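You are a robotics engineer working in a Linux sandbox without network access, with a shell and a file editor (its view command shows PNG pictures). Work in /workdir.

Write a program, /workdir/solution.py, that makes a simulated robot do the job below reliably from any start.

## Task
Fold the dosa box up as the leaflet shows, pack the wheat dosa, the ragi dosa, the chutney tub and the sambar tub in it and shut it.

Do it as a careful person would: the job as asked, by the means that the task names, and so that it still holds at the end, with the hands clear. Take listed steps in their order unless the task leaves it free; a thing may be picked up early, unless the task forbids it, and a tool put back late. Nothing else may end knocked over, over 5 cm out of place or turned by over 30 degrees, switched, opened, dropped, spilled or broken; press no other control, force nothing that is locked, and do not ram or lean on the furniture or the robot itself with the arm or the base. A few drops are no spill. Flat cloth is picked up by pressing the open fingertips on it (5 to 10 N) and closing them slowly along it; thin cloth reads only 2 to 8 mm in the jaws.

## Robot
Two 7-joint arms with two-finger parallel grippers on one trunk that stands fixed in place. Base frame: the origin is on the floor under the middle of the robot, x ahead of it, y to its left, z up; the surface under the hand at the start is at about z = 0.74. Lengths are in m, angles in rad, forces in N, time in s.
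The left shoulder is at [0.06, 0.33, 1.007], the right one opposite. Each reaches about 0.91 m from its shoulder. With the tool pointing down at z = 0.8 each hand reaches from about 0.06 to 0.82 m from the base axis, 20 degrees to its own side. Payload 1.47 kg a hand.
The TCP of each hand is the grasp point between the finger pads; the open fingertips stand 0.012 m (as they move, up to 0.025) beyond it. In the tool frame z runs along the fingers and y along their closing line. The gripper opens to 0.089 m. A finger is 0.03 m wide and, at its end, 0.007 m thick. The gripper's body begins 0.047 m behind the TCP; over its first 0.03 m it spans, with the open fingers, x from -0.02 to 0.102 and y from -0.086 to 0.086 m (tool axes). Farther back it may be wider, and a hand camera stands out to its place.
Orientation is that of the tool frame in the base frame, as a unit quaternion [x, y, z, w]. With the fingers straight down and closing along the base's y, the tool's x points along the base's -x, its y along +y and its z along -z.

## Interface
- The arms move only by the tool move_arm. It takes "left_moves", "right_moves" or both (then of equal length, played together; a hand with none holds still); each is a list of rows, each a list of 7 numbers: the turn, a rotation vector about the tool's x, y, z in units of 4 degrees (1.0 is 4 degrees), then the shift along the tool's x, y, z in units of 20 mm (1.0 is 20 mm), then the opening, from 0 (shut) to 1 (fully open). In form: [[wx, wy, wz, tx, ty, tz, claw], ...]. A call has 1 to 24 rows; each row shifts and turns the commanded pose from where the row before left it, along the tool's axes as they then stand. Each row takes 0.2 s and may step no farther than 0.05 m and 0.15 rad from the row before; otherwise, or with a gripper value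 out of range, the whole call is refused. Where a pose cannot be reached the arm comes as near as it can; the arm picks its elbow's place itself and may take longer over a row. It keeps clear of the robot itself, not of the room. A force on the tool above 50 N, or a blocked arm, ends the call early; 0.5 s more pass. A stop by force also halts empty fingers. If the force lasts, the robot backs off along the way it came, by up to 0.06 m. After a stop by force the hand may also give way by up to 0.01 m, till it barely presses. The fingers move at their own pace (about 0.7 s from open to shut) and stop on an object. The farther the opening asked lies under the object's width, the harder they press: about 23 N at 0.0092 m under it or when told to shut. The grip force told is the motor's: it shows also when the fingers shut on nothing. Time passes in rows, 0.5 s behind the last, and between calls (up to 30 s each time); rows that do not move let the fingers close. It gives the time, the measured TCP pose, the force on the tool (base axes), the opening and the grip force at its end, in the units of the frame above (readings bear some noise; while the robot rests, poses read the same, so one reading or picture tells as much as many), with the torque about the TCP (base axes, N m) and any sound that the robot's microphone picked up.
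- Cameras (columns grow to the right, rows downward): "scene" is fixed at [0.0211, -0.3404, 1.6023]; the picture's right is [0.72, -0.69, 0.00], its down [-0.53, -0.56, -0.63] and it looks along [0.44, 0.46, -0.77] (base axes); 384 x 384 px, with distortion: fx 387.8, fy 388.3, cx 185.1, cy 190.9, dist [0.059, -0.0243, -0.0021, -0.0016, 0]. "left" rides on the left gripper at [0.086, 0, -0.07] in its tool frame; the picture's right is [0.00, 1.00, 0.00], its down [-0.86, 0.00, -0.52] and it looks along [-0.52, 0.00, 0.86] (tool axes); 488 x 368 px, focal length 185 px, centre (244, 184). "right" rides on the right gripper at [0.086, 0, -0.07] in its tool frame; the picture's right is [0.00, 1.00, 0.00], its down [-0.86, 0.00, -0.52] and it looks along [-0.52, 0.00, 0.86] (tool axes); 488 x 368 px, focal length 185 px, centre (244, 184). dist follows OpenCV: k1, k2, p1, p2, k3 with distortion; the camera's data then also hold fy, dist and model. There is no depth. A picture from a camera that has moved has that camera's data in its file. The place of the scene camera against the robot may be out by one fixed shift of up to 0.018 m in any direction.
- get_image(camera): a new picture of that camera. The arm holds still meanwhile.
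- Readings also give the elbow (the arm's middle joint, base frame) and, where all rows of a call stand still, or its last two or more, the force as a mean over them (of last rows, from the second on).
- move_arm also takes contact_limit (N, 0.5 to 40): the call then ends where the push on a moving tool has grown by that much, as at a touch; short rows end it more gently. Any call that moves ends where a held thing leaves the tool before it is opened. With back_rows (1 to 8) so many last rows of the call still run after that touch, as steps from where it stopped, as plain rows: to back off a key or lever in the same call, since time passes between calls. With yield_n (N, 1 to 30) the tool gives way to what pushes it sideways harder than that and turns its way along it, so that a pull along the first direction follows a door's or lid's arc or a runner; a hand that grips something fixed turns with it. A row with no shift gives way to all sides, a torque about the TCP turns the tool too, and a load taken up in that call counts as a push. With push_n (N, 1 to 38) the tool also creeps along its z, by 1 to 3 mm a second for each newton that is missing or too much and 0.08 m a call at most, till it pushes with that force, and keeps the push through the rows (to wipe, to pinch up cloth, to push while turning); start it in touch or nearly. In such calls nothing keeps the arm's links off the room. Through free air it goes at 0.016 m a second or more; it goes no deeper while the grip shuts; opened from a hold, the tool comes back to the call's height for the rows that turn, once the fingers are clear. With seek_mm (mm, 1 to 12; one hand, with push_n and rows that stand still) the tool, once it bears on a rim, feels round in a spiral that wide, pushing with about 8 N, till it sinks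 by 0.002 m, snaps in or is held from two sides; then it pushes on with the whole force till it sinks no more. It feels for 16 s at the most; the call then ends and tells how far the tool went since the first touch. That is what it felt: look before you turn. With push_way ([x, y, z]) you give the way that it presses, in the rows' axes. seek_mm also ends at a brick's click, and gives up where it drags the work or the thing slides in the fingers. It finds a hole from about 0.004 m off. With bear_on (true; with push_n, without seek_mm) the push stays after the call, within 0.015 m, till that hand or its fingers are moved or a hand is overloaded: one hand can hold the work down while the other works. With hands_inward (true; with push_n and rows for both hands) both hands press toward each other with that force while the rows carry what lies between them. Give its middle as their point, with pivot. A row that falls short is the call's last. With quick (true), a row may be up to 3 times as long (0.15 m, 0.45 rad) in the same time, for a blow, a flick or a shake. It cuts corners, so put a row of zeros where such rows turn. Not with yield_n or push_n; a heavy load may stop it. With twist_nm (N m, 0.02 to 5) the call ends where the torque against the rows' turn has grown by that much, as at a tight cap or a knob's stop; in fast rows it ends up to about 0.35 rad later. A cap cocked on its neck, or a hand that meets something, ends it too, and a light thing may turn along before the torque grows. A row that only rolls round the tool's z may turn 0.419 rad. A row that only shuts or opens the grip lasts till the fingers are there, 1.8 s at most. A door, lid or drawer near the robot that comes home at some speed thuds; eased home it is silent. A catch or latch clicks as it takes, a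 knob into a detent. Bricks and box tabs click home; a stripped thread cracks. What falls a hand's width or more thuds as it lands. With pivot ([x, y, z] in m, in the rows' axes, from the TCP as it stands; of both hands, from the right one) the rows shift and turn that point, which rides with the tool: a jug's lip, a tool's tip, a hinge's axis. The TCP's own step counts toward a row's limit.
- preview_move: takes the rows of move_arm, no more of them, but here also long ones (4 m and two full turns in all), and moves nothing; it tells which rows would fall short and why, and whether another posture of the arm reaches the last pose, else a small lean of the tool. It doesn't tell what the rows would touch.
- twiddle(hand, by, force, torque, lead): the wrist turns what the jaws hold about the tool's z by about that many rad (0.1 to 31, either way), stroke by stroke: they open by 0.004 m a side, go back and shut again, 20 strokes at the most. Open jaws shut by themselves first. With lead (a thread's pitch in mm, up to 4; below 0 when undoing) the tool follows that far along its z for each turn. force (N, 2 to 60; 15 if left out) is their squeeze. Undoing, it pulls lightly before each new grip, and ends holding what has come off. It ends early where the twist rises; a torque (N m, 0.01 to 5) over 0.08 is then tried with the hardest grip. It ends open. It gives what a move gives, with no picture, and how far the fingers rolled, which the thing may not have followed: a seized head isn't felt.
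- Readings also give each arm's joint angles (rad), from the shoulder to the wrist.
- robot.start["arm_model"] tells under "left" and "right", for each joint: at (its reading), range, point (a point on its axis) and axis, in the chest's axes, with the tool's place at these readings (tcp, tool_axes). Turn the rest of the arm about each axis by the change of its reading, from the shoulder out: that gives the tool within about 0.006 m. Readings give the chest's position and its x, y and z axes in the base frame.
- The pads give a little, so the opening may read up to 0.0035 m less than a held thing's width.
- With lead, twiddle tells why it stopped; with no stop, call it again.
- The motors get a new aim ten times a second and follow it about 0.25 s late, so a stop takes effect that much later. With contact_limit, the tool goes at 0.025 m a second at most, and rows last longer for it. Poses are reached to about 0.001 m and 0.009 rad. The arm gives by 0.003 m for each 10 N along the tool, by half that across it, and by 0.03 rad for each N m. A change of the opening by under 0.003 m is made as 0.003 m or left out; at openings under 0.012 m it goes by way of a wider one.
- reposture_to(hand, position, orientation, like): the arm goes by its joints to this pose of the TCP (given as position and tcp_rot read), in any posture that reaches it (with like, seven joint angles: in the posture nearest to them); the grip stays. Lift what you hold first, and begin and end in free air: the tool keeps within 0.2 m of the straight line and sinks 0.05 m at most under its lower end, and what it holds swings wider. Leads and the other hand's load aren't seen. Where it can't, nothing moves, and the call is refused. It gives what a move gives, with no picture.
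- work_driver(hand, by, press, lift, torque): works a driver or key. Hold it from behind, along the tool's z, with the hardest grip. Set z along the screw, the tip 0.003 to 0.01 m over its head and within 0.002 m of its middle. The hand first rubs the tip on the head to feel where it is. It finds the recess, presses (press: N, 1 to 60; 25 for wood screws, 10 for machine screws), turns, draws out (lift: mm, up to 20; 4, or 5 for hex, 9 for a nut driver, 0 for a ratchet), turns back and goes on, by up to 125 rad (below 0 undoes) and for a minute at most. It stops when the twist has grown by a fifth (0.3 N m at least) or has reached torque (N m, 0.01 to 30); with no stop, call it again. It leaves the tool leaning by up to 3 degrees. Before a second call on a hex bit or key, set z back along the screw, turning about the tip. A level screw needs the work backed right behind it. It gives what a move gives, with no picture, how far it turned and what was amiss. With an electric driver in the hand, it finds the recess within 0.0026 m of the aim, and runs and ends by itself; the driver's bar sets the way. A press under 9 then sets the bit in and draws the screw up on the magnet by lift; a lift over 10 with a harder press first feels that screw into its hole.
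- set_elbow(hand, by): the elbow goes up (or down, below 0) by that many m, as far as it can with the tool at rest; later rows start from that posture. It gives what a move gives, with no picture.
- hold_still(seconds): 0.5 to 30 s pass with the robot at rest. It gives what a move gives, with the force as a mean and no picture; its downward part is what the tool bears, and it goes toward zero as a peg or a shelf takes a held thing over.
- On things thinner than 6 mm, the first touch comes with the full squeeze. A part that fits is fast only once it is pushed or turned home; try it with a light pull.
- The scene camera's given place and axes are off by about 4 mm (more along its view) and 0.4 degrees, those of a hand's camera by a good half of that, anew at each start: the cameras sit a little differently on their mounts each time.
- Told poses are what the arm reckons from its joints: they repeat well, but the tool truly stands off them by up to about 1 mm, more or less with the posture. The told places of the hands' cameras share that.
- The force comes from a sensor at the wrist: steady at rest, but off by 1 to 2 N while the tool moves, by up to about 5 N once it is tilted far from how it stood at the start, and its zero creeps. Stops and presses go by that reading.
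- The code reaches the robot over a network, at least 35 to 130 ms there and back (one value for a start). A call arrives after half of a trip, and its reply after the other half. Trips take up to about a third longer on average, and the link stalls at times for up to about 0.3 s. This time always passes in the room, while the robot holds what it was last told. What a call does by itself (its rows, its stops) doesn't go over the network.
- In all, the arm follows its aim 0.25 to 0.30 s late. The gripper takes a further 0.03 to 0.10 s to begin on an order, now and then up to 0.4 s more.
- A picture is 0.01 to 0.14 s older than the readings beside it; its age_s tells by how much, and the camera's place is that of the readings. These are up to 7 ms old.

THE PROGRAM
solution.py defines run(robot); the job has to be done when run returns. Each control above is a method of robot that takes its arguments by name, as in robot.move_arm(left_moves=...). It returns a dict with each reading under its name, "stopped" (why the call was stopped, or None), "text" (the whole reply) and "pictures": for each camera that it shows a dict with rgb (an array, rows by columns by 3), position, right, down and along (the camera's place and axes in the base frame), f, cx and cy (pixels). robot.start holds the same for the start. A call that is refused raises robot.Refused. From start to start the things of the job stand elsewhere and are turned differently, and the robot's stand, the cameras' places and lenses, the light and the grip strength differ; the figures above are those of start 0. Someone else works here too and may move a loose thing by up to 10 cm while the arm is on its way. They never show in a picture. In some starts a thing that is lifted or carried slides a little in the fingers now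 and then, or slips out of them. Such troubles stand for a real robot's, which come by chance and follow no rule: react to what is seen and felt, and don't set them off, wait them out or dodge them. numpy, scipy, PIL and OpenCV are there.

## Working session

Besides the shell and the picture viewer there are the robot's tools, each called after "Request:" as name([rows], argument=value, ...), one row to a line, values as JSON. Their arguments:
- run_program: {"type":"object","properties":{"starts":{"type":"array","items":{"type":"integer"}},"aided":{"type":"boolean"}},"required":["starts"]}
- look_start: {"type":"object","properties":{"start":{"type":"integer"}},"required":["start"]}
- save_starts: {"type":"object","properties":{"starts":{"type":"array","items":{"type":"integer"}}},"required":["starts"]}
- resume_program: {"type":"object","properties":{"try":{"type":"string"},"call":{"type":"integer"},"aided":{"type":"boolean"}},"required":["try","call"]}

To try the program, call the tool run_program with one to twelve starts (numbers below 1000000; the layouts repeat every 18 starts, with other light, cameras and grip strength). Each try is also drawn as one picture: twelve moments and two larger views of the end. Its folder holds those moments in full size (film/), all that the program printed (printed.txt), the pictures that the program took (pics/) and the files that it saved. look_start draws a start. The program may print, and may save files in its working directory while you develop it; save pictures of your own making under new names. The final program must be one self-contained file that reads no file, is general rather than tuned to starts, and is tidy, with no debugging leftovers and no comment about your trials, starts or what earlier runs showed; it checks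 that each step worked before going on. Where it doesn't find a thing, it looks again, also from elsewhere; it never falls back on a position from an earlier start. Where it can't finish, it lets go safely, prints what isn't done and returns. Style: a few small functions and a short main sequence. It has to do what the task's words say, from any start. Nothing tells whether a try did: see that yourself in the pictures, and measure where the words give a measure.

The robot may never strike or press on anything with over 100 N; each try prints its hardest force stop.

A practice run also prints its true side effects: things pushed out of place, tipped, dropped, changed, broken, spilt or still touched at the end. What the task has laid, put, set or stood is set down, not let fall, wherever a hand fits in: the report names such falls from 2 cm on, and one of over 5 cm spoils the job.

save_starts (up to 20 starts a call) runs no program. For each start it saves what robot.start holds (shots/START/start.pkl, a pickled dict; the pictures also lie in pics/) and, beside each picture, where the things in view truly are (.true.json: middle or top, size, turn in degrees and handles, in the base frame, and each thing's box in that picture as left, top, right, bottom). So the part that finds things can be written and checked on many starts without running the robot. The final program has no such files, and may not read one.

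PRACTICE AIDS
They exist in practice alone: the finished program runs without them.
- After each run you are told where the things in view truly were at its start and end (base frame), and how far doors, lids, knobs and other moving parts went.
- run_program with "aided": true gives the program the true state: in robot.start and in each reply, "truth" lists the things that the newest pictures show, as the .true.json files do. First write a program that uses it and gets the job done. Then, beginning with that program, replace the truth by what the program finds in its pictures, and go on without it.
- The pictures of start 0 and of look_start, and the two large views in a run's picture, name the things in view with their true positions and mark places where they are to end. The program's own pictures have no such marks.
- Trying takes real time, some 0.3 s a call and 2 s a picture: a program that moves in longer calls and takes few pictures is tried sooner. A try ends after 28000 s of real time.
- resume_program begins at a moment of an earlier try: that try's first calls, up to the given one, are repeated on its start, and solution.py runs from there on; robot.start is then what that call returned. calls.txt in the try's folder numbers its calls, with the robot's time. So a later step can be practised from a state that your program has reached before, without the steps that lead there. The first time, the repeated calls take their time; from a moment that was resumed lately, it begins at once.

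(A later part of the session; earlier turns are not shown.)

Request:
run_program(starts=[181,192,184,180,182,183,188,191,194,199,210,187], aided=true)

```text
start 181: the program ran to its end; ended at 749 s after 387 calls; force stops 0; side effects: none; picture: runs/059_start181/film.png
truly, at the start (base frame, m): dosa box middle [0.571, 0.182, 0.741], turned 8.0 degrees; wheat dosa middle [0.756, -0.179, 0.765], turned 103.0 degrees; dosa box inside top [0.571, 0.184, 0.743], turned 8.0 degrees; ragi dosa middle [0.688, -0.191, 0.765], turned 98.0 degrees; chutney tub middle [0.603, -0.252, 0.767], turned 100.0 degrees; sambar tub middle [0.587, -0.164, 0.767], turned 100.0 degrees; dosa box left side middle [0.447, 0.165, 0.741], turned to 0.0 degrees (shut 90.0, open 0.0); dosa box left front ear middle [0.463, 0.053, 0.741], turned to -0.0 degrees (shut 90.0, open 0.0); dosa box left back ear middle [0.432, 0.274, 0.741], turned to 0.0 degrees (shut 90.0, open 0.0); dosa box front wall middle [0.587, 0.072, 0.741], turned to -0.0 degrees (shut 90.0, open 0.0); dosa box back wall middle [0.556, 0.292, 0.741], turned to -0.0 degrees (shut 90.0, open 0.0); dosa box wall top middle [0.59, 0.045, 0.741], turned to -0.0 degrees (shut 90.0, open 0.0); dosa box inner wall middle [0.594, 0.019, 0.741], turned to -0.0 degrees (shut 90.0, open 0.0); dosa box left lid wing middle [0.426, 0.383, 0.741], turned to 0.0 degrees (shut 90.0, open 0.0); dosa box lid middle [0.541, 0.396, 0.741], turned to 0.0 degrees (shut 90.0, open 0.0); dosa box right side middle [0.696, 0.2, 0.741], turned to 0.0 degrees (shut 90.0, open 0.0)
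truly, at the end (base frame, m): dosa box middle [0.529, -0.186, 0.772], turned -11.0 degrees; wheat dosa middle [0.756, -0.18, 0.765], turned 103.0 degrees; dosa box inside top [0.529, -0.184, 0.773], turned -11.0 degrees; ragi dosa middle [0.69, -0.193, 0.765], turned 98.0 degrees; chutney tub middle [0.593, -0.294, 0.767], turned 95.0 degrees; dosa box left side middle [0.43, -0.16, 0.788], turned to 91.6 degrees (shut 90.0, open 0.0); dosa box wall top middle [0.511, -0.252, 0.84], turned to 92.0 degrees (shut 90.0, open 0.0); dosa box inner wall middle [0.512, -0.255, 0.816], turned to 87.2 degrees (shut 90.0, open 0.0); dosa box front wall middle [0.51, -0.261, 0.818], turned to 89.4 degrees (shut 90.0, open 0.0); dosa box left back ear middle [0.474, -0.086, 0.766], turned to 87.6 degrees (shut 90.0, open 0.0); dosa box back wall middle [0.551, -0.082, 0.756], turned to 31.6 degrees (shut 90.0, open 0.0); dosa box right side middle [0.627, -0.199, 0.803], turned to 91.6 degrees (shut 90.0, open 0.0); dosa box right back ear middle [0.618, -0.115, 0.777], turned to 87.6 degrees (shut 90.0, open 0.0); dosa box left lid wing middle [0.472, 0.036, 0.794], turned to 88.0 degrees (shut 90.0, open 0.0); dosa box lid middle [0.569, 0.019, 0.782], turned to -2.0 degrees (shut 90.0, open 0.0); parts board middle [0.664, -0.197, 0.745], turned 101.0 degrees
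truly, parts that move: dosa box left side turns from 90 (shut) to 0 (open) degrees: 0 at the start, 0 to 149.1 on the way, 91.6 at the end; dosa box left front ear turns from 90 (shut) to 0 (open) degrees: -0 at the start, -38 to 143.5 on the way, 89.6 at the end; dosa box left back ear turns from 90 (shut) to 0 (open) degrees: 0 at the start, -38 to 147.1 on the way, 87.6 at the end; dosa box front wall turns from 90 (shut) to 0 (open) degrees: -0 at the start, -0 to 91 on the way, 89.4 at the end; dosa box back wall turns from 90 (shut) to 0 (open) degrees: -0 at the start, -0.4 to 88.1 on the way, 31.6 at the end; dosa box wall top turns from 90 (shut) to 0 (open) degrees: -0 at the start, -0 to 97.9 on the way, 92 at the end; dosa box inner wall turns from 90 (shut) to 0 (open) degrees: -0 at the start, -0 to 109.9 on the way, 87.2 at the end; dosa box left lid wing turns from 90 (shut) to 0 (open) degrees: 0 at the start, 0 to 151 on the way, 88 at the end
Trying again: the right hand was held up: a row fell short
Trying again: the right hand was held up: a row fell short
   !! track the box is not where it was
Trying again: the box is not where it was
"solution.py", line 1878, in run
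    step(cell)
    ~~~~^^^^^^
  File "solution.py", line 1669, in pack
    make_room(cell, [Lay(arm), Shut()])
    ~~~~~~~~~^^^^^^^^^^^^^^^^^^^^^^^^^^
  File "solution.py", line 1525, in make_room
    achieve(cell, max(slides, key=lambda slide: min(choose(cell, slide)[0], 0)))
    ~~~~~~~^^^^^^^^^^^^^^^^^^^^^^^^^^^^^^^^^^^^^^^^^^^^^^^^^^^^^^^^^^^^^^^^^^^^^
  File "solution.py", line 1514, in achieve
    survey(cell, Tip.doubts * may_topple + move.doubts)
                 ~~~~~~~~~~~^~~~~~~~~~~~
TypeError: can't multiply sequence by non-int of type 'numpy.bool'

start 192: the program ran to its end; ended at 782 s after 434 calls; force stops 0; side effects: none; picture: runs/059_start192/film.png
truly, at the start (base frame, m): dosa box middle [0.474, 0.199, 0.741], turned -93.0 degrees; wheat dosa middle [0.427, -0.056, 0.765], turned -155.0 degrees; dosa box inside top [0.475, 0.199, 0.743], turned -93.0 degrees; ragi dosa middle [0.452, -0.121, 0.765], turned -160.0 degrees; chutney tub middle [0.529, -0.191, 0.767], turned -158.0 degrees; sambar tub middle [0.445, -0.225, 0.767], turned -158.0 degrees; parts board middle [0.461, -0.143, 0.745], turned -158.0 degrees; dosa box front wall middle [0.363, 0.204, 0.741], turned to -0.0 degrees (shut 90.0, open 0.0); dosa box wall top middle [0.336, 0.205, 0.741], turned to -0.0 degrees (shut 90.0, open 0.0); dosa box inner wall middle [0.309, 0.207, 0.741], turned to -0.0 degrees (shut 90.0, open 0.0); dosa box left front ear middle [0.367, 0.33, 0.741], turned to -0.0 degrees (shut 90.0, open 0.0); dosa box left side middle [0.479, 0.325, 0.741], turned to 0.0 degrees (shut 90.0, open 0.0); dosa box right front ear middle [0.356, 0.079, 0.741], turned to -0.0 degrees (shut 90.0, open 0.0); dosa box right side middle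 [0.468, 0.074, 0.741], turned to 0.0 degrees (shut 90.0, open 0.0); dosa box back wall middle [0.584, 0.194, 0.741], turned to -0.0 degrees (shut 90.0, open 0.0); dosa box left back ear middle [0.589, 0.32, 0.741], turned to 0.0 degrees (shut 90.0, open 0.0)
truly, at the end (base frame, m): dosa box inside top [0.368, 0.204, 0.743], turned -66.0 degrees; dosa box wall top middle [0.29, 0.169, 0.79], turned to 89.2 degrees (shut 90.0, open 0.0); dosa box lid middle [0.372, 0.206, 0.786], turned to 93.4 degrees (shut 90.0, open 0.0); dosa box back wall middle [0.446, 0.239, 0.766], turned to 88.8 degrees (shut 90.0, open 0.0); dosa box front wall middle [0.287, 0.167, 0.766], turned to 89.4 degrees (shut 90.0, open 0.0); dosa box inner wall middle [0.294, 0.17, 0.766], turned to 90.0 degrees (shut 90.0, open 0.0); dosa box left front ear middle [0.261, 0.235, 0.766], turned to 89.6 degrees (shut 90.0, open 0.0); dosa box left lid wing middle [0.33, 0.294, 0.768], turned to 88.2 degrees (shut 90.0, open 0.0); dosa box right side middle [0.408, 0.111, 0.766], turned to 90.0 degrees (shut 90.0, open 0.0); dosa box left side middle [0.325, 0.296, 0.766], turned to 89.7 degrees (shut 90.0, open 0.0); parts board middle [0.461, -0.143, 0.745], turned -158.0 degrees
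truly, parts that move: dosa box front wall turns from 90 (shut) to 0 (open) degrees: -0 at the start, -0 to 90.6 on the way, 89.4 at the end; dosa box wall top turns from 90 (shut) to 0 (open) degrees: -0 at the start, -0 to 97.6 on the way, 89.2 at the end; dosa box inner wall turns from 90 (shut) to 0 (open) degrees: -0 at the start, -0 to 109.3 on the way, 90 at the end; dosa box left front ear turns from 90 (shut) to 0 (open) degrees: -0 at the start, -33.3 to 151.2 on the way, 89.6 at the end; dosa box left side turns from 90 (shut) to 0 (open) degrees: 0 at the start, 0 to 148 on the way, 89.7 at the end; dosa box right front ear turns from 90 (shut) to 0 (open) degrees: -0 at the start, -35 to 148.5 on the way, 89.6 at the end; dosa box right side turns from 90 (shut) to 0 (open) degrees: 0 at the start, 0 to 148.3 on the way, 90 at the end; dosa box back wall turns from 90 (shut) to 0 (open) degrees: -0 at the start, -0.1 to 90.5 on the way, 88.8 at the end
== finished (#434 t782) mounts [array([ 1.5,  1.2, -3.6, -1.6,  5.4, -5.1]), array([1.2, 0.2, 0.6, 2.2, 0.9, 0.2])]

start 184: the program ran to its end; ended at 771 s after 435 calls; force stops 0; side effects: none; picture: runs/059_start184/film.png
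truly, at the start (base frame, m): dosa box middle [0.547, 0.225, 0.741], turned -103.0 degrees; wheat dosa middle [0.571, -0.08, 0.765], turned 157.0 degrees; dosa box inside top [0.549, 0.225, 0.743], turned -103.0 degrees; ragi dosa middle [0.54, -0.143, 0.765], turned 152.0 degrees; chutney tub middle [0.54, -0.247, 0.767], turned 154.0 degrees; sambar tub middle [0.459, -0.208, 0.767], turned 154.0 degrees; dosa box right front ear middle [0.409, 0.129, 0.741], turned to -0.0 degrees (shut 90.0, open 0.0); dosa box front wall middle [0.439, 0.251, 0.741], turned to -0.0 degrees (shut 90.0, open 0.0); parts board middle [0.53, -0.165, 0.745], turned 154.0 degrees; dosa box wall top middle [0.412, 0.257, 0.741], turned to -0.0 degrees (shut 90.0, open 0.0); dosa box right side middle [0.518, 0.103, 0.741], turned to 0.0 degrees (shut 90.0, open 0.0); dosa box inner wall middle [0.386, 0.263, 0.741], turned to -0.0 degrees (shut 90.0, open 0.0); dosa box left front ear middle [0.466, 0.373, 0.741], turned to -0.0 degrees (shut 90.0, open 0.0); dosa box right back ear middle [0.626, 0.078, 0.741], turned to 0.0 degrees (shut 90.0, open 0.0); dosa box back wall middle [0.655, 0.2, 0.741], turned to -0.0 degrees (shut 90.0, open 0.0); dosa box left side middle [0.576, 0.348, 0.741], turned to 0.0 degrees (shut 90.0, open 0.0)
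truly, at the end (base frame, m): dosa box inside top [0.372, 0.177, 0.743], turned -69.0 degrees; dosa box wall top middle [0.292, 0.147, 0.789], turned to 92.3 degrees (shut 90.0, open 0.0); dosa box lid middle [0.375, 0.178, 0.786], turned to 92.6 degrees (shut 90.0, open 0.0); dosa box back wall middle [0.452, 0.207, 0.766], turned to 89.7 degrees (shut 90.0, open 0.0); dosa box front wall middle [0.289, 0.146, 0.766], turned to 89.4 degrees (shut 90.0, open 0.0); dosa box inner wall middle [0.296, 0.148, 0.766], turned to 86.9 degrees (shut 90.0, open 0.0); dosa box lid flap middle [0.299, 0.149, 0.763], turned to 87.5 degrees (shut 90.0, open 0.0); dosa box right front ear middle [0.318, 0.079, 0.766], turned to 89.6 degrees (shut 90.0, open 0.0); dosa box right lid wing middle [0.407, 0.086, 0.767], turned to 87.8 degrees (shut 90.0, open 0.0); dosa box left side middle [0.335, 0.271, 0.766], turned to 89.7 degrees (shut 90.0, open 0.0); dosa box right side middle [0.406, 0.081, 0.766], turned to 89.6 degrees (shut 90.0, open 0.0); parts board middle [0.53, -0.165, 0.745], turned 154.0 degrees
truly, parts that move: dosa box right front ear turns from 90 (shut) to 0 (open) degrees: -0 at the start, -33.8 to 145.7 on the way, 89.6 at the end; dosa box front wall turns from 90 (shut) to 0 (open) degrees: -0 at the start, -0 to 90.7 on the way, 89.4 at the end; dosa box wall top turns from 90 (shut) to 0 (open) degrees: -0 at the start, -0 to 97 on the way, 92.3 at the end; dosa box right side turns from 90 (shut) to 0 (open) degrees: 0 at the start, 0 to 148.1 on the way, 89.6 at the end; dosa box inner wall turns from 90 (shut) to 0 (open) degrees: -0 at the start, -0 to 109.8 on the way, 86.9 at the end; dosa box left front ear turns from 90 (shut) to 0 (open) degrees: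 -0 at the start, -36.4 to 150.9 on the way, 89.6 at the end; dosa box right back ear turns from 90 (shut) to 0 (open) degrees: 0 at the start, -33.7 to 144 on the way, 89.6 at the end; dosa box back wall turns from 90 (shut) to 0 (open) degrees: -0 at the start, -0.2 to 90.5 on the way, 89.7 at the end
== finished (#435 t771) mounts [array([ 1.2,  1.3, -0.3,  2.5,  2.5, -2.1]), array([ 1.5,  0.2, -4.7, -0.3,  6.6, -3.9])]

start 180: the program ran to its end; ended at 822 s after 447 calls; force stops 1, the hardest at 50 N; side effects: none; picture: runs/059_start180/film.png
truly, at the start (base frame, m): dosa box middle [0.447, 0.21, 0.741], turned -105.0 degrees; wheat dosa middle [0.412, -0.051, 0.765], turned -161.0 degrees; dosa box inside top [0.448, 0.209, 0.743], turned -105.0 degrees; ragi dosa middle [0.431, -0.118, 0.765], turned -166.0 degrees; chutney tub middle [0.501, -0.195, 0.767], turned -164.0 degrees; sambar tub middle [0.414, -0.221, 0.767], turned -164.0 degrees; parts board middle [0.438, -0.141, 0.745], turned -164.0 degrees; dosa box right side middle [0.414, 0.088, 0.741], turned to 0.0 degrees (shut 90.0, open 0.0); dosa box right back ear middle [0.521, 0.06, 0.741], turned to 0.0 degrees (shut 90.0, open 0.0); dosa box back wall middle [0.554, 0.181, 0.741], turned to -0.0 degrees (shut 90.0, open 0.0); dosa box right front ear middle [0.306, 0.118, 0.741], turned to -0.0 degrees (shut 90.0, open 0.0); dosa box front wall middle [0.34, 0.238, 0.741], turned to -0.0 degrees (shut 90.0, open 0.0); dosa box wall top middle [0.313, 0.245, 0.741], turned to -0.0 degrees (shut 90.0, open 0.0); dosa box inner wall middle [0.287, 0.252, 0.741], turned to -0.0 degrees (shut 90.0, open 0.0); dosa box left side middle [0.479, 0.331, 0.741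], turned to 0.0 degrees (shut 90.0, open 0.0); dosa box right lid wing middle [0.629, 0.041, 0.741], turned to 0.0 degrees (shut 90.0, open 0.0)
truly, at the end (base frame, m): dosa box inside top [0.352, 0.165, 0.743], turned -73.0 degrees; dosa box wall top middle [0.27, 0.14, 0.79], turned to 90.4 degrees (shut 90.0, open 0.0); dosa box lid middle [0.355, 0.166, 0.787], turned to 92.2 degrees (shut 90.0, open 0.0); dosa box back wall middle [0.433, 0.19, 0.766], turned to 89.6 degrees (shut 90.0, open 0.0); dosa box front wall middle [0.267, 0.139, 0.766], turned to 89.4 degrees (shut 90.0, open 0.0); dosa box inner wall middle [0.274, 0.141, 0.766], turned to 88.7 degrees (shut 90.0, open 0.0); dosa box lid flap middle [0.278, 0.142, 0.765], turned to 87.9 degrees (shut 90.0, open 0.0); dosa box right front ear middle [0.292, 0.071, 0.765], turned to 89.6 degrees (shut 90.0, open 0.0); dosa box left lid wing middle [0.324, 0.258, 0.768], turned to 88.6 degrees (shut 90.0, open 0.0); dosa box right lid wing middle [0.381, 0.072, 0.768], turned to 87.9 degrees (shut 90.0, open 0.0); dosa box left side middle [0.321, 0.262, 0.766], turned to 89.4 degrees (shut 90.0, open 0.0); dosa box right side middle [0.38, 0.067, 0.766], turned to 90.1 degrees (shut 90.0, open 0.0); parts board middle [0.438, -0.141, 0.745], turned -164.0 degrees
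truly, parts that move: dosa box right side turns from 90 (shut) to 0 (open) degrees: 0 at the start, 0 to 148.5 on the way, 90.1 at the end; dosa box right back ear turns from 90 (shut) to 0 (open) degrees: 0 at the start, -35.8 to 145.3 on the way, 89.6 at the end; dosa box back wall turns from 90 (shut) to 0 (open) degrees: -0 at the start, -0 to 90.5 on the way, 89.6 at the end; dosa box right front ear turns from 90 (shut) to 0 (open) degrees: -0 at the start, -35.9 to 143.9 on the way, 89.6 at the end; dosa box front wall turns from 90 (shut) to 0 (open) degrees: -0 at the start, -0 to 90.7 on the way, 89.4 at the end; dosa box wall top turns from 90 (shut) to 0 (open) degrees: -0 at the start, -0 to 97.7 on the way, 90.4 at the end; dosa box inner wall turns from 90 (shut) to 0 (open) degrees: -0 at the start, -0 to 109.4 on the way, 88.7 at the end; dosa box left side turns from 90 (shut) to 0 (open) degrees: 0 at the start, 0 to 146.9 on the way, 89.4 at the end
== finished (#447 t822) mounts [array([ 2.7,  0.5, -5.6, -0.2, -0.1, -2.6]), array([ 3.1,  0.7, -1.5,  0. ,  5. ,  0.7])]

start 182: the program ran to its end; ended at 789 s after 440 calls; force stops 1, the hardest at 50 N; side effects: none; picture: runs/059_start182/film.png
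truly, at the start (base frame, m): dosa box middle [0.449, 0.196, 0.741], turned -123.0 degrees; wheat dosa middle [0.581, -0.2, 0.765], turned 70.0 degrees; dosa box inside top [0.45, 0.196, 0.743], turned -123.0 degrees; ragi dosa middle [0.517, -0.173, 0.765], turned 65.0 degrees; chutney tub middle [0.413, -0.179, 0.767], turned 67.0 degrees; sambar tub middle [0.447, -0.096, 0.767], turned 67.0 degrees; dosa box back wall middle [0.542, 0.136, 0.741], turned to -0.0 degrees (shut 90.0, open 0.0); dosa box left side middle [0.517, 0.302, 0.741], turned to 0.0 degrees (shut 90.0, open 0.0); dosa box left back ear middle [0.61, 0.242, 0.741], turned to 0.0 degrees (shut 90.0, open 0.0); parts board middle [0.495, -0.164, 0.745], turned 67.0 degrees; dosa box front wall middle [0.356, 0.257, 0.741], turned to -0.0 degrees (shut 90.0, open 0.0); dosa box right side middle [0.381, 0.091, 0.741], turned to 0.0 degrees (shut 90.0, open 0.0); dosa box right back ear middle [0.474, 0.031, 0.741], turned to 0.0 degrees (shut 90.0, open 0.0); dosa box wall top middle [0.333, 0.271, 0.741], turned to -0.0 degrees (shut 90.0, open 0.0); dosa box left front ear middle [0.423, 0.363, 0.741], turned to -0.0 degrees (shut 90.0, open 0.0); dosa box lid middle [0.631, 0.079, 0.741], turned to 0.0 degrees (shut 90.0, open 0.0)
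truly, at the end (base frame, m): dosa box wall top middle [0.294, 0.154, 0.79], turned to 90.3 degrees (shut 90.0, open 0.0); dosa box lid middle [0.378, 0.187, 0.789], turned to 92.7 degrees (shut 90.0, open 0.0); dosa box front wall middle [0.291, 0.153, 0.766], turned to 89.4 degrees (shut 90.0, open 0.0); dosa box back wall middle [0.453, 0.217, 0.766], turned to 87.7 degrees (shut 90.0, open 0.0); dosa box lid flap middle [0.302, 0.157, 0.769], turned to 87.0 degrees (shut 90.0, open 0.0); dosa box inner wall middle [0.298, 0.155, 0.766], turned to 88.9 degrees (shut 90.0, open 0.0); dosa box left lid wing middle [0.339, 0.277, 0.77], turned to 88.2 degrees (shut 90.0, open 0.0); dosa box left side middle [0.334, 0.279, 0.766], turned to 89.8 degrees (shut 90.0, open 0.0); dosa box right side middle [0.409, 0.09, 0.766], turned to 90.1 degrees (shut 90.0, open 0.0); parts board middle [0.495, -0.164, 0.745], turned 67.0 degrees
truly, parts that move: dosa box back wall turns from 90 (shut) to 0 (open) degrees: -0 at the start, -0.1 to 90.5 on the way, 87.7 at the end; dosa box left side turns from 90 (shut) to 0 (open) degrees: 0 at the start, 0 to 146.6 on the way, 89.8 at the end; dosa box left back ear turns from 90 (shut) to 0 (open) degrees: 0 at the start, -27.9 to 147 on the way, 89.4 at the end; dosa box front wall turns from 90 (shut) to 0 (open) degrees: -0 at the start, -0 to 90.6 on the way, 89.4 at the end; dosa box right side turns from 90 (shut) to 0 (open) degrees: 0 at the start, 0 to 146.9 on the way, 90.1 at the end; dosa box right back ear turns from 90 (shut) to 0 (open) degrees: 0 at the start, -28.6 to 144.2 on the way, 89.4 at the end; dosa box wall top turns from 90 (shut) to 0 (open) degrees: -0 at the start, -0 to 97.6 on the way, 90.3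 at the end; dosa box left front ear turns from 90 (shut) to 0 (open) degrees: -0 at the start, -27.9 to 148.8 on the way, 89.6 at the end
== finished (#440 t789) mounts [array([-1. ,  1.8,  0.2,  3.6,  0.5,  1.1]), array([ 0.1,  1.1,  0.7,  0.2, -3.7,  0.2])]

start 183: the program ran to its end; ended at 776 s after 431 calls; force stops 0; side effects: none; picture: runs/059_start183/film.png
truly, at the start (base frame, m): dosa box middle [0.475, 0.211, 0.741], turned -91.0 degrees; wheat dosa middle [0.352, -0.209, 0.765], turned -15.0 degrees; dosa box inside top [0.476, 0.211, 0.743], turned -91.0 degrees; ragi dosa middle [0.374, -0.143, 0.765], turned -20.0 degrees; chutney tub middle [0.359, -0.039, 0.767], turned -18.0 degrees; sambar tub middle [0.445, -0.067, 0.767], turned -18.0 degrees; parts board middle [0.381, -0.12, 0.745], turned -18.0 degrees; dosa box front wall middle [0.364, 0.212, 0.741], turned to -0.0 degrees (shut 90.0, open 0.0); dosa box wall top middle [0.337, 0.212, 0.741], turned to -0.0 degrees (shut 90.0, open 0.0); dosa box inner wall middle [0.31, 0.212, 0.741], turned to -0.0 degrees (shut 90.0, open 0.0); dosa box right front ear middle [0.361, 0.086, 0.741], turned to -0.0 degrees (shut 90.0, open 0.0); dosa box right side middle [0.473, 0.085, 0.741], turned to 0.0 degrees (shut 90.0, open 0.0); dosa box left front ear middle [0.364, 0.337, 0.741], turned to -0.0 degrees (shut 90.0, open 0.0); dosa box left side middle [0.476, 0.336, 0.741], turned to 0.0 degrees (shut 90.0, open 0.0); dosa box back wall middle [0.585, 0.209, 0.741], turned to -0.0 degrees (shut 90.0, open 0.0); dosa box right back ear middle [0.583, 0.084, 0.741], turned to 0.0 degrees (shut 90.0, open 0.0)
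truly, at the end (base frame, m): dosa box inside top [0.36, 0.198, 0.743], turned -67.0 degrees; dosa box wall top middle [0.282, 0.165, 0.79], turned to 89.3 degrees (shut 90.0, open 0.0); dosa box lid middle [0.365, 0.2, 0.789], turned to 92.9 degrees (shut 90.0, open 0.0); dosa box back wall middle [0.439, 0.231, 0.766], turned to 87.8 degrees (shut 90.0, open 0.0); dosa box front wall middle [0.279, 0.164, 0.766], turned to 89.4 degrees (shut 90.0, open 0.0); dosa box lid flap middle [0.289, 0.168, 0.768], turned to 86.9 degrees (shut 90.0, open 0.0); dosa box inner wall middle [0.285, 0.166, 0.766], turned to 89.9 degrees (shut 90.0, open 0.0); dosa box left lid wing middle [0.324, 0.289, 0.77], turned to 88.2 degrees (shut 90.0, open 0.0); dosa box right lid wing middle [0.4, 0.109, 0.77], turned to 87.9 degrees (shut 90.0, open 0.0); dosa box left side middle [0.319, 0.291, 0.766], turned to 89.7 degrees (shut 90.0, open 0.0); dosa box right side middle [0.398, 0.104, 0.766], turned to 90.2 degrees (shut 90.0, open 0.0); parts board middle [0.381, -0.12, 0.745], turned -18.0 degrees
truly, parts that move: dosa box front wall turns from 90 (shut) to 0 (open) degrees: -0 at the start, -0 to 90.6 on the way, 89.4 at the end; dosa box wall top turns from 90 (shut) to 0 (open) degrees: -0 at the start, -0 to 97.5 on the way, 89.3 at the end; dosa box inner wall turns from 90 (shut) to 0 (open) degrees: -0 at the start, -0 to 109.9 on the way, 89.9 at the end; dosa box right front ear turns from 90 (shut) to 0 (open) degrees: -0 at the start, -28.8 to 145 on the way, 89.6 at the end; dosa box right side turns from 90 (shut) to 0 (open) degrees: 0 at the start, 0 to 147 on the way, 90.2 at the end; dosa box left front ear turns from 90 (shut) to 0 (open) degrees: -0 at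 the start, -28.7 to 150.9 on the way, 89.6 at the end; dosa box left side turns from 90 (shut) to 0 (open) degrees: 0 at the start, 0 to 146.9 on the way, 89.7 at the end; dosa box back wall turns from 90 (shut) to 0 (open) degrees: -0 at the start, -0 to 90.5 on the way, 87.8 at the end
== finished (#431 t776) mounts [array([ 1.1,  0.7,  3.2, -1. ,  0.2, -0.5]), array([ 2.8,  1.2,  1.4, -0.6,  1.4,  4.7])]

start 188: the program ran to its end; ended at 799 s after 432 calls; force stops 0; side effects: none; picture: runs/059_start188/film.png
truly, at the start (base frame, m): dosa box middle [0.388, 0.205, 0.741], turned -97.0 degrees; wheat dosa middle [0.36, -0.097, 0.765], turned -105.0 degrees; dosa box inside top [0.389, 0.204, 0.743], turned -97.0 degrees; ragi dosa middle [0.427, -0.118, 0.765], turned -110.0 degrees; chutney tub middle [0.53, -0.104, 0.767], turned -108.0 degrees; sambar tub middle [0.502, -0.19, 0.767], turned -108.0 degrees; parts board middle [0.449, -0.126, 0.745], turned -108.0 degrees; dosa box back wall middle [0.498, 0.191, 0.741], turned to -0.0 degrees (shut 90.0, open 0.0); dosa box right side middle [0.372, 0.08, 0.741], turned to 0.0 degrees (shut 90.0, open 0.0); dosa box right back ear middle [0.481, 0.066, 0.741], turned to 0.0 degrees (shut 90.0, open 0.0); dosa box left side middle [0.403, 0.329, 0.741], turned to 0.0 degrees (shut 90.0, open 0.0); dosa box front wall middle [0.278, 0.218, 0.741], turned to -0.0 degrees (shut 90.0, open 0.0); dosa box left back ear middle [0.513, 0.315, 0.741], turned to 0.0 degrees (shut 90.0, open 0.0); dosa box wall top middle [0.251, 0.222, 0.741], turned to -0.0 degrees (shut 90.0, open 0.0); dosa box lid middle [0.602, 0.178, 0.741], turned to 0.0 degrees (shut 90.0, open 0.0); dosa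 box right front ear middle [0.261, 0.094, 0.741], turned to -0.0 degrees (shut 90.0, open 0.0)
truly, at the end (base frame, m): dosa box wall top middle [0.27, 0.161, 0.79], turned to 89.3 degrees (shut 90.0, open 0.0); dosa box lid middle [0.354, 0.195, 0.793], turned to 90.2 degrees (shut 90.0, open 0.0); dosa box lid flap middle [0.278, 0.164, 0.777], turned to 88.8 degrees (shut 90.0, open 0.0); dosa box front wall middle [0.267, 0.16, 0.766], turned to 89.4 degrees (shut 90.0, open 0.0); dosa box back wall middle [0.429, 0.225, 0.766], turned to 87.1 degrees (shut 90.0, open 0.0); dosa box right lid wing middle [0.387, 0.103, 0.775], turned to 87.9 degrees (shut 90.0, open 0.0); dosa box left side middle [0.31, 0.287, 0.766], turned to 89.2 degrees (shut 90.0, open 0.0); dosa box right side middle [0.385, 0.098, 0.766], turned to 90.2 degrees (shut 90.0, open 0.0); parts board middle [0.449, -0.126, 0.745], turned -108.0 degrees
truly, parts that move: dosa box back wall turns from 90 (shut) to 0 (open) degrees: -0 at the start, -0 to 90.5 on the way, 87.1 at the end; dosa box right side turns from 90 (shut) to 0 (open) degrees: 0 at the start, 0 to 147.6 on the way, 90.2 at the end; dosa box right back ear turns from 90 (shut) to 0 (open) degrees: 0 at the start, -31.8 to 146.7 on the way, 89.4 at the end; dosa box left side turns from 90 (shut) to 0 (open) degrees: 0 at the start, 0 to 148.1 on the way, 89.2 at the end; dosa box front wall turns from 90 (shut) to 0 (open) degrees: -0 at the start, -0 to 90.6 on the way, 89.4 at the end; dosa box left back ear turns from 90 (shut) to 0 (open) degrees: 0 at the start, -34.5 to 148 on the way, 89.4 at the end; dosa box wall top turns from 90 (shut) to 0 (open) degrees: -0 at the start, -0 to 97.6 on the way, 89.3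 at the end; dosa box lid turns from 90 (shut) to 0 (open) degrees: 0 at the start, -1 to 90.5 on the way, 90.2 at the end
== finished (#432 t798) mounts [array([ 2.5, -0.4,  0.4, -2.6, -2.8, -1.6]), array([ 1.7, -0. , -4.7,  4. ,  1.9, -0.8])]

start 191: the program ran to its end; ended at 817 s after 432 calls; force stops 0; side effects: none; picture: runs/059_start191/film.png
truly, at the start (base frame, m): dosa box middle [0.494, 0.176, 0.741], turned -88.0 degrees; wheat dosa middle [0.429, -0.22, 0.765], turned -13.0 degrees; dosa box inside top [0.495, 0.176, 0.743], turned -88.0 degrees; ragi dosa middle [0.448, -0.153, 0.765], turned -18.0 degrees; chutney tub middle [0.431, -0.05, 0.767], turned -16.0 degrees; sambar tub middle [0.518, -0.075, 0.767], turned -16.0 degrees; dosa box front wall middle [0.383, 0.172, 0.741], turned to -0.0 degrees (shut 90.0, open 0.0); dosa box wall top middle [0.356, 0.171, 0.741], turned to -0.0 degrees (shut 90.0, open 0.0); parts board middle [0.455, -0.13, 0.745], turned -16.0 degrees; dosa box inner wall middle [0.329, 0.171, 0.741], turned to -0.0 degrees (shut 90.0, open 0.0); dosa box left front ear middle [0.377, 0.298, 0.741], turned to -0.0 degrees (shut 90.0, open 0.0); dosa box left side middle [0.49, 0.301, 0.741], turned to 0.0 degrees (shut 90.0, open 0.0); dosa box right front ear middle [0.385, 0.047, 0.741], turned to -0.0 degrees (shut 90.0, open 0.0); dosa box right side middle [0.498, 0.05, 0.741], turned to 0.0 degrees (shut 90.0, open 0.0); dosa box back wall middle [0.604, 0.179, 0.741], turned to -0.0 degrees (shut 90.0, open 0.0); dosa box left back ear middle [0.6, 0.305, 0.741], turned to 0.0 degrees (shut 90.0, open 0.0)
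truly, at the end (base frame, m): dosa box inside top [0.368, 0.181, 0.743], turned -69.0 degrees; dosa box wall top middle [0.288, 0.15, 0.79], turned to 89.4 degrees (shut 90.0, open 0.0); dosa box lid middle [0.371, 0.182, 0.788], turned to 91.1 degrees (shut 90.0, open 0.0); dosa box back wall middle [0.447, 0.212, 0.766], turned to 90.3 degrees (shut 90.0, open 0.0); dosa box front wall middle [0.285, 0.149, 0.766], turned to 89.4 degrees (shut 90.0, open 0.0); dosa box inner wall middle [0.292, 0.152, 0.766], turned to 89.8 degrees (shut 90.0, open 0.0); dosa box lid flap middle [0.295, 0.153, 0.766], turned to 89.2 degrees (shut 90.0, open 0.0); dosa box right front ear middle [0.314, 0.083, 0.766], turned to 89.6 degrees (shut 90.0, open 0.0); dosa box right lid wing middle [0.403, 0.09, 0.769], turned to 87.8 degrees (shut 90.0, open 0.0); dosa box left lid wing middle [0.333, 0.272, 0.769], turned to 88.1 degrees (shut 90.0, open 0.0); dosa box right side middle [0.403, 0.086, 0.766], turned to 90.0 degrees (shut 90.0, open 0.0); dosa box left side middle [0.33, 0.275, 0.766], turned to 89.3 degrees (shut 90.0, open 0.0); parts board middle [0.455, -0.13, 0.745], turned -16.0 degrees
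truly, parts that move: dosa box front wall turns from 90 (shut) to 0 (open) degrees: -0 at the start, -0 to 90.6 on the way, 89.4 at the end; dosa box wall top turns from 90 (shut) to 0 (open) degrees: -0 at the start, -0 to 96.9 on the way, 89.4 at the end; dosa box inner wall turns from 90 (shut) to 0 (open) degrees: -0 at the start, -0 to 109.5 on the way, 89.8 at the end; dosa box left front ear turns from 90 (shut) to 0 (open) degrees: -0 at the start, -30.1 to 150.8 on the way, 89.6 at the end; dosa box left side turns from 90 (shut) to 0 (open) degrees: 0 at the start, 0 to 147 on the way, 89.3 at the end; dosa box right front ear turns from 90 (shut) to 0 (open) degrees: -0 at the start, -33.3 to 146 on the way, 89.6 at the end; dosa box right side turns from 90 (shut) to 0 (open) degrees: 0 at the start, 0 to 147.9 on the way, 90 at the end; dosa box back wall turns from 90 (shut) to 0 (open) degrees: -0 at the start, -0.3 to 90.5 on the way, 90.3 at the end
== finished (#432 t816) mounts [array([-1.6,  2.5, -1.1,  2.4,  2. , -3.6]), array([-0. ,  0.8, -4. ,  1.2, -2.7,  2.2])]

start 194: the program ran to its end; ended at 830 s after 450 calls; force stops 0; side effects: none; picture: runs/059_start194/film.png
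truly, at the start (base frame, m): dosa box middle [0.436, 0.01, 0.741], turned -85.0 degrees; wheat dosa middle [0.512, -0.367, 0.765], turned 51.0 degrees; dosa box inside top [0.438, 0.011, 0.743], turned -85.0 degrees; ragi dosa middle [0.46, -0.319, 0.765], turned 46.0 degrees; chutney tub middle [0.361, -0.289, 0.767], turned 48.0 degrees; sambar tub middle [0.421, -0.223, 0.767], turned 48.0 degrees; dosa box back wall middle [0.547, 0.019, 0.741], turned to -0.0 degrees (shut 90.0, open 0.0); dosa box right back ear middle [0.556, -0.106, 0.741], turned to 0.0 degrees (shut 90.0, open 0.0); dosa box lid middle [0.652, 0.028, 0.741], turned to 0.0 degrees (shut 90.0, open 0.0); dosa box left back ear middle [0.536, 0.144, 0.741], turned to 0.0 degrees (shut 90.0, open 0.0); dosa box right side middle [0.446, -0.115, 0.741], turned to 0.0 degrees (shut 90.0, open 0.0); dosa box left side middle [0.426, 0.136, 0.741], turned to 0.0 degrees (shut 90.0, open 0.0); dosa box right lid wing middle [0.664, -0.087, 0.741], turned to 0.0 degrees (shut 90.0, open 0.0); dosa box left lid wing middle [0.646, 0.143, 0.741], turned to 0.0 degrees (shut 90.0, open 0.0); dosa box front wall middle [0.326, 0.002, 0.741], turned to -0.0 degrees (shut 90.0, open 0.0); parts board middle [0.443, -0.303, 0.745], turned 48.0 degrees
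truly, at the end (base frame, m): dosa box inside top [0.415, 0.125, 0.743], turned -134.0 degrees; dosa box wall top middle [0.353, 0.184, 0.79], turned to 90.4 degrees (shut 90.0, open 0.0); dosa box lid middle [0.417, 0.123, 0.787], turned to 91.5 degrees (shut 90.0, open 0.0); dosa box back wall middle [0.476, 0.066, 0.766], turned to 90.3 degrees (shut 90.0, open 0.0); dosa box front wall middle [0.351, 0.186, 0.766], turned to 89.4 degrees (shut 90.0, open 0.0); dosa box inner wall middle [0.356, 0.181, 0.766], turned to 88.8 degrees (shut 90.0, open 0.0); dosa box lid flap middle [0.358, 0.179, 0.764], turned to 88.7 degrees (shut 90.0, open 0.0); dosa box left front ear middle [0.403, 0.236, 0.766], turned to 89.6 degrees (shut 90.0, open 0.0); dosa box left lid wing middle [0.483, 0.195, 0.768], turned to 88.8 degrees (shut 90.0, open 0.0); dosa box right side middle [0.344, 0.052, 0.766], turned to 89.8 degrees (shut 90.0, open 0.0); dosa box left side middle [0.484, 0.2, 0.766], turned to 89.4 degrees (shut 90.0, open 0.0); parts board middle [0.443, -0.303, 0.745], turned 48.0 degrees
truly, parts that move: dosa box back wall turns from 90 (shut) to 0 (open) degrees: -0 at the start, -0.3 to 90.5 on the way, 90.3 at the end; dosa box right back ear turns from 90 (shut) to 0 (open) degrees: 0 at the start, -36 to 143.9 on the way, 89.8 at the end; dosa box lid turns from 90 (shut) to 0 (open) degrees: 0 at the start, -1 to 91.5 on the way, 91.5 at the end; dosa box left back ear turns from 90 (shut) to 0 (open) degrees: 0 at the start, -31.1 to 142.9 on the way, 89.8 at the end; dosa box right side turns from 90 (shut) to 0 (open) degrees: 0 at the start, 0 to 148.6 on the way, 89.8 at the end; dosa box left side turns from 90 (shut) to 0 (open) degrees: 0 at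 the start, 0 to 147.5 on the way, 89.4 at the end; dosa box right lid wing turns from 90 (shut) to 0 (open) degrees: 0 at the start, 0 to 149.4 on the way, 87.3 at the end; dosa box left lid wing turns from 90 (shut) to 0 (open) degrees: 0 at the start, 0 to 152.1 on the way, 88.8 at the end
Trying again: the arms find no free way
== finished (#450 t830) mounts [array([ 3.3, -0.5,  0. ,  3. , -2.8,  0. ]), array([ 1.3,  2.5, -1. ,  0.1,  2.7, -0.1])]

start 199: the program ran to its end; ended at 885 s after 467 calls; force stops 1, the hardest at 50 N; side effects: none; picture: runs/059_start199/film.png
truly, at the start (base frame, m): dosa box middle [0.571, 0.182, 0.741], turned 8.0 degrees; wheat dosa middle [0.756, -0.179, 0.765], turned 103.0 degrees; dosa box inside top [0.571, 0.184, 0.743], turned 8.0 degrees; ragi dosa middle [0.688, -0.191, 0.765], turned 98.0 degrees; chutney tub middle [0.603, -0.252, 0.767], turned 100.0 degrees; sambar tub middle [0.587, -0.164, 0.767], turned 100.0 degrees; dosa box left side middle [0.447, 0.165, 0.741], turned to 0.0 degrees (shut 90.0, open 0.0); dosa box left back ear middle [0.432, 0.274, 0.741], turned to 0.0 degrees (shut 90.0, open 0.0); dosa box back wall middle [0.556, 0.292, 0.741], turned to -0.0 degrees (shut 90.0, open 0.0); dosa box left front ear middle [0.463, 0.053, 0.741], turned to -0.0 degrees (shut 90.0, open 0.0); dosa box left lid wing middle [0.426, 0.383, 0.741], turned to 0.0 degrees (shut 90.0, open 0.0); dosa box front wall middle [0.587, 0.072, 0.741], turned to -0.0 degrees (shut 90.0, open 0.0); dosa box lid middle [0.541, 0.396, 0.741], turned to 0.0 degrees (shut 90.0, open 0.0); dosa box wall top middle [0.59, 0.045, 0.741], turned to -0.0 degrees (shut 90.0, open 0.0); dosa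 box inner wall middle [0.594, 0.019, 0.741], turned to -0.0 degrees (shut 90.0, open 0.0); dosa box right side middle [0.696, 0.2, 0.741], turned to 0.0 degrees (shut 90.0, open 0.0)
truly, at the end (base frame, m): dosa box inside top [0.558, 0.057, 0.743], turned 19.0 degrees; dosa box wall top middle [0.585, -0.024, 0.79], turned to 89.0 degrees (shut 90.0, open 0.0); dosa box lid middle [0.556, 0.062, 0.788], turned to 93.7 degrees (shut 90.0, open 0.0); dosa box back wall middle [0.53, 0.138, 0.766], turned to 87.6 degrees (shut 90.0, open 0.0); dosa box front wall middle [0.586, -0.027, 0.766], turned to 89.4 degrees (shut 90.0, open 0.0); dosa box inner wall middle [0.584, -0.02, 0.766], turned to 90.1 degrees (shut 90.0, open 0.0); dosa box lid flap middle [0.582, -0.016, 0.766], turned to 86.0 degrees (shut 90.0, open 0.0); dosa box right front ear middle [0.654, -0.001, 0.766], turned to 89.6 degrees (shut 90.0, open 0.0); dosa box left lid wing middle [0.464, 0.028, 0.769], turned to 87.8 degrees (shut 90.0, open 0.0); dosa box right lid wing middle [0.649, 0.09, 0.769], turned to 89.1 degrees (shut 90.0, open 0.0); dosa box left side middle [0.462, 0.023, 0.766], turned to 89.7 degrees (shut 90.0, open 0.0); dosa box right side middle [0.655, 0.088, 0.766], turned to 89.7 degrees (shut 90.0, open 0.0); parts board middle [0.664, -0.196, 0.745], turned 100.0 degrees
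truly, parts that move: dosa box left side turns from 90 (shut) to 0 (open) degrees: 0 at the start, 0 to 148.2 on the way, 89.7 at the end; dosa box left back ear turns from 90 (shut) to 0 (open) degrees: 0 at the start, -34.2 to 142.4 on the way, 89.4 at the end; dosa box back wall turns from 90 (shut) to 0 (open) degrees: -0 at the start, -0.1 to 90.5 on the way, 87.6 at the end; dosa box left front ear turns from 90 (shut) to 0 (open) degrees: -0 at the start, -34.2 to 144.5 on the way, 89.6 at the end; dosa box left lid wing turns from 90 (shut) to 0 (open) degrees: 0 at the start, 0 to 147.9 on the way, 87.8 at the end; dosa box front wall turns from 90 (shut) to 0 (open) degrees: -0 at the start, -0 to 90.6 on the way, 89.4 at the end; dosa box lid turns from 90 (shut) to 0 (open) degrees: 0 at the start, -0.7 to 93.7 on the way, 93.7 at the end; dosa box wall top turns from 90 (shut) to 0 (open) degrees: -0 at the start, -0 to 97.8 on the way, 89 at the end
== finished (#467 t885) mounts [array([-1.7, -0.6,  2.6, -1. , -0.6, -1.9]), array([ 0.7, -0.2,  6.7,  1.5, -3.7, -1.2])]

start 210: the program ran to its end; ended at 769 s after 434 calls; force stops 0; side effects: none; picture: runs/059_start210/film.png
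truly, at the start (base frame, m): dosa box middle [0.474, 0.199, 0.741], turned -93.0 degrees; wheat dosa middle [0.427, -0.056, 0.765], turned -155.0 degrees; dosa box inside top [0.475, 0.199, 0.743], turned -93.0 degrees; ragi dosa middle [0.452, -0.121, 0.765], turned -160.0 degrees; chutney tub middle [0.529, -0.191, 0.767], turned -158.0 degrees; sambar tub middle [0.445, -0.225, 0.767], turned -158.0 degrees; dosa box front wall middle [0.363, 0.204, 0.741], turned to -0.0 degrees (shut 90.0, open 0.0); dosa box right side middle [0.468, 0.074, 0.741], turned to 0.0 degrees (shut 90.0, open 0.0); dosa box wall top middle [0.336, 0.205, 0.741], turned to -0.0 degrees (shut 90.0, open 0.0); dosa box right front ear middle [0.356, 0.079, 0.741], turned to -0.0 degrees (shut 90.0, open 0.0); dosa box inner wall middle [0.309, 0.207, 0.741], turned to -0.0 degrees (shut 90.0, open 0.0); dosa box back wall middle [0.584, 0.194, 0.741], turned to -0.0 degrees (shut 90.0, open 0.0); parts board middle [0.461, -0.143, 0.745], turned -158.0 degrees; dosa box left side middle [0.479, 0.325, 0.741], turned to 0.0 degrees (shut 90.0, open 0.0); dosa box left front ear middle [0.367, 0.33, 0.741], turned to -0.0 degrees (shut 90.0, open 0.0); dosa box right back ear middle [0.578, 0.069, 0.741], turned to 0.0 degrees (shut 90.0, open 0.0)
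truly, at the end (base frame, m): dosa box inside top [0.363, 0.134, 0.743], turned -72.0 degrees; dosa box wall top middle [0.282, 0.108, 0.789], turned to 90.9 degrees (shut 90.0, open 0.0); dosa box lid middle [0.368, 0.135, 0.786], turned to 94.8 degrees (shut 90.0, open 0.0); dosa box back wall middle [0.445, 0.16, 0.766], turned to 87.5 degrees (shut 90.0, open 0.0); dosa box front wall middle [0.278, 0.107, 0.766], turned to 89.4 degrees (shut 90.0, open 0.0); dosa box inner wall middle [0.285, 0.109, 0.766], turned to 88.3 degrees (shut 90.0, open 0.0); dosa box lid flap middle [0.29, 0.11, 0.763], turned to 84.9 degrees (shut 90.0, open 0.0); dosa box right front ear middle [0.304, 0.039, 0.765], turned to 89.6 degrees (shut 90.0, open 0.0); dosa box right lid wing middle [0.395, 0.042, 0.767], turned to 88.5 degrees (shut 90.0, open 0.0); dosa box right side middle [0.392, 0.036, 0.766], turned to 90.1 degrees (shut 90.0, open 0.0); dosa box left side middle [0.33, 0.23, 0.766], turned to 89.8 degrees (shut 90.0, open 0.0); parts board middle [0.461, -0.143, 0.745], turned -158.0 degrees
truly, parts that move: dosa box front wall turns from 90 (shut) to 0 (open) degrees: -0 at the start, -0 to 90.7 on the way, 89.4 at the end; dosa box right side turns from 90 (shut) to 0 (open) degrees: 0 at the start, 0 to 147.7 on the way, 90.1 at the end; dosa box wall top turns from 90 (shut) to 0 (open) degrees: -0 at the start, -0 to 97.6 on the way, 90.9 at the end; dosa box right front ear turns from 90 (shut) to 0 (open) degrees: -0 at the start, -32.2 to 145.2 on the way, 89.6 at the end; dosa box inner wall turns from 90 (shut) to 0 (open) degrees: -0 at the start, -0 to 109 on the way, 88.3 at the end; dosa box back wall turns from 90 (shut) to 0 (open) degrees: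 -0 at the start, -0.5 to 90.5 on the way, 87.5 at the end; dosa box left side turns from 90 (shut) to 0 (open) degrees: 0 at the start, 0 to 148.1 on the way, 89.8 at the end; dosa box left front ear turns from 90 (shut) to 0 (open) degrees: -0 at the start, -33.9 to 148.5 on the way, 89.6 at the end
== finished (#434 t768) mounts [array([ 3.4,  0.7,  2.3, -3.4, -0.5, -3.9]), array([-0.2,  1.3, -5.6, -2.1,  4.9,  2.2])]

start 187: the program ran to its end; ended at 826 s after 432 calls; force stops 0; side effects: none; picture: runs/059_start187/film.png
truly, at the start (base frame, m): dosa box middle [0.484, 0.212, 0.741], turned -122.0 degrees; wheat dosa middle [0.472, -0.066, 0.765], turned -165.0 degrees; dosa box inside top [0.486, 0.211, 0.743], turned -122.0 degrees; ragi dosa middle [0.486, -0.134, 0.765], turned -170.0 degrees; chutney tub middle [0.55, -0.217, 0.767], turned -168.0 degrees; sambar tub middle [0.461, -0.235, 0.767], turned -168.0 degrees; parts board middle [0.491, -0.158, 0.745], turned -168.0 degrees; dosa box right back ear middle [0.512, 0.047, 0.741], turned to 0.0 degrees (shut 90.0, open 0.0); dosa box front wall middle [0.39, 0.27, 0.741], turned to -0.0 degrees (shut 90.0, open 0.0); dosa box right side middle [0.418, 0.105, 0.741], turned to 0.0 degrees (shut 90.0, open 0.0); dosa box right lid wing middle [0.61, -0.002, 0.741], turned to 0.0 degrees (shut 90.0, open 0.0); dosa box right front ear middle [0.323, 0.164, 0.741], turned to -0.0 degrees (shut 90.0, open 0.0); dosa box wall top middle [0.367, 0.285, 0.741], turned to -0.0 degrees (shut 90.0, open 0.0); dosa box inner wall middle [0.344, 0.299, 0.741], turned to -0.0 degrees (shut 90.0, open 0.0); dosa box back wall middle [0.578, 0.154, 0.741], turned to -0.0 degrees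 (shut 90.0, open 0.0); dosa box left side middle [0.55, 0.319, 0.741], turned to 0.0 degrees (shut 90.0, open 0.0)
truly, at the end (base frame, m): dosa box inside top [0.392, 0.18, 0.743], turned -63.0 degrees; dosa box wall top middle [0.316, 0.141, 0.79], turned to 89.5 degrees (shut 90.0, open 0.0); dosa box lid middle [0.396, 0.182, 0.787], turned to 93.1 degrees (shut 90.0, open 0.0); dosa box back wall middle [0.468, 0.218, 0.766], turned to 88.5 degrees (shut 90.0, open 0.0); dosa box front wall middle [0.313, 0.14, 0.766], turned to 89.4 degrees (shut 90.0, open 0.0); dosa box inner wall middle [0.319, 0.143, 0.766], turned to 89.6 degrees (shut 90.0, open 0.0); dosa box lid flap middle [0.323, 0.145, 0.765], turned to 86.8 degrees (shut 90.0, open 0.0); dosa box right front ear middle [0.349, 0.077, 0.766], turned to 89.6 degrees (shut 90.0, open 0.0); dosa box left lid wing middle [0.35, 0.268, 0.769], turned to 87.8 degrees (shut 90.0, open 0.0); dosa box right lid wing middle [0.438, 0.093, 0.769], turned to 87.8 degrees (shut 90.0, open 0.0); dosa box left side middle [0.345, 0.269, 0.766], turned to 90.0 degrees (shut 90.0, open 0.0); dosa box right side middle [0.436, 0.088, 0.766], turned to 90.0 degrees (shut 90.0, open 0.0); parts board middle [0.491, -0.158, 0.745], turned -168.0 degrees
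truly, parts that move: dosa box right back ear turns from 90 (shut) to 0 (open) degrees: 0 at the start, -29.9 to 146.9 on the way, 89.5 at the end; dosa box front wall turns from 90 (shut) to 0 (open) degrees: -0 at the start, -0 to 90.6 on the way, 89.4 at the end; dosa box right side turns from 90 (shut) to 0 (open) degrees: 0 at the start, 0 to 147.2 on the way, 90 at the end; dosa box right lid wing turns from 90 (shut) to 0 (open) degrees: 0 at the start, 0 to 149.2 on the way, 87.8 at the end; dosa box right front ear turns from 90 (shut) to 0 (open) degrees: -0 at the start, -30 to 143.6 on the way, 89.6 at the end; dosa box wall top turns from 90 (shut) to 0 (open) degrees: -0 at the start, -0 to 97.3 on the way, 89.5 at the end; dosa box inner wall turns from 90 (shut) to 0 (open) degrees: -0 at the start, -0 to 110 on the way, 89.6 at the end; dosa box back wall turns from 90 (shut) to 0 (open) degrees: -0 at the start, -0.1 to 90.5 on the way, 88.5 at the end
== finished (#432 t826) mounts [array([ 1. ,  2.8,  4.2, -0.8, -0.5, -0.6]), array([-1.6, -0.3, -1.8,  1.7, -1. , -3.1])]
```

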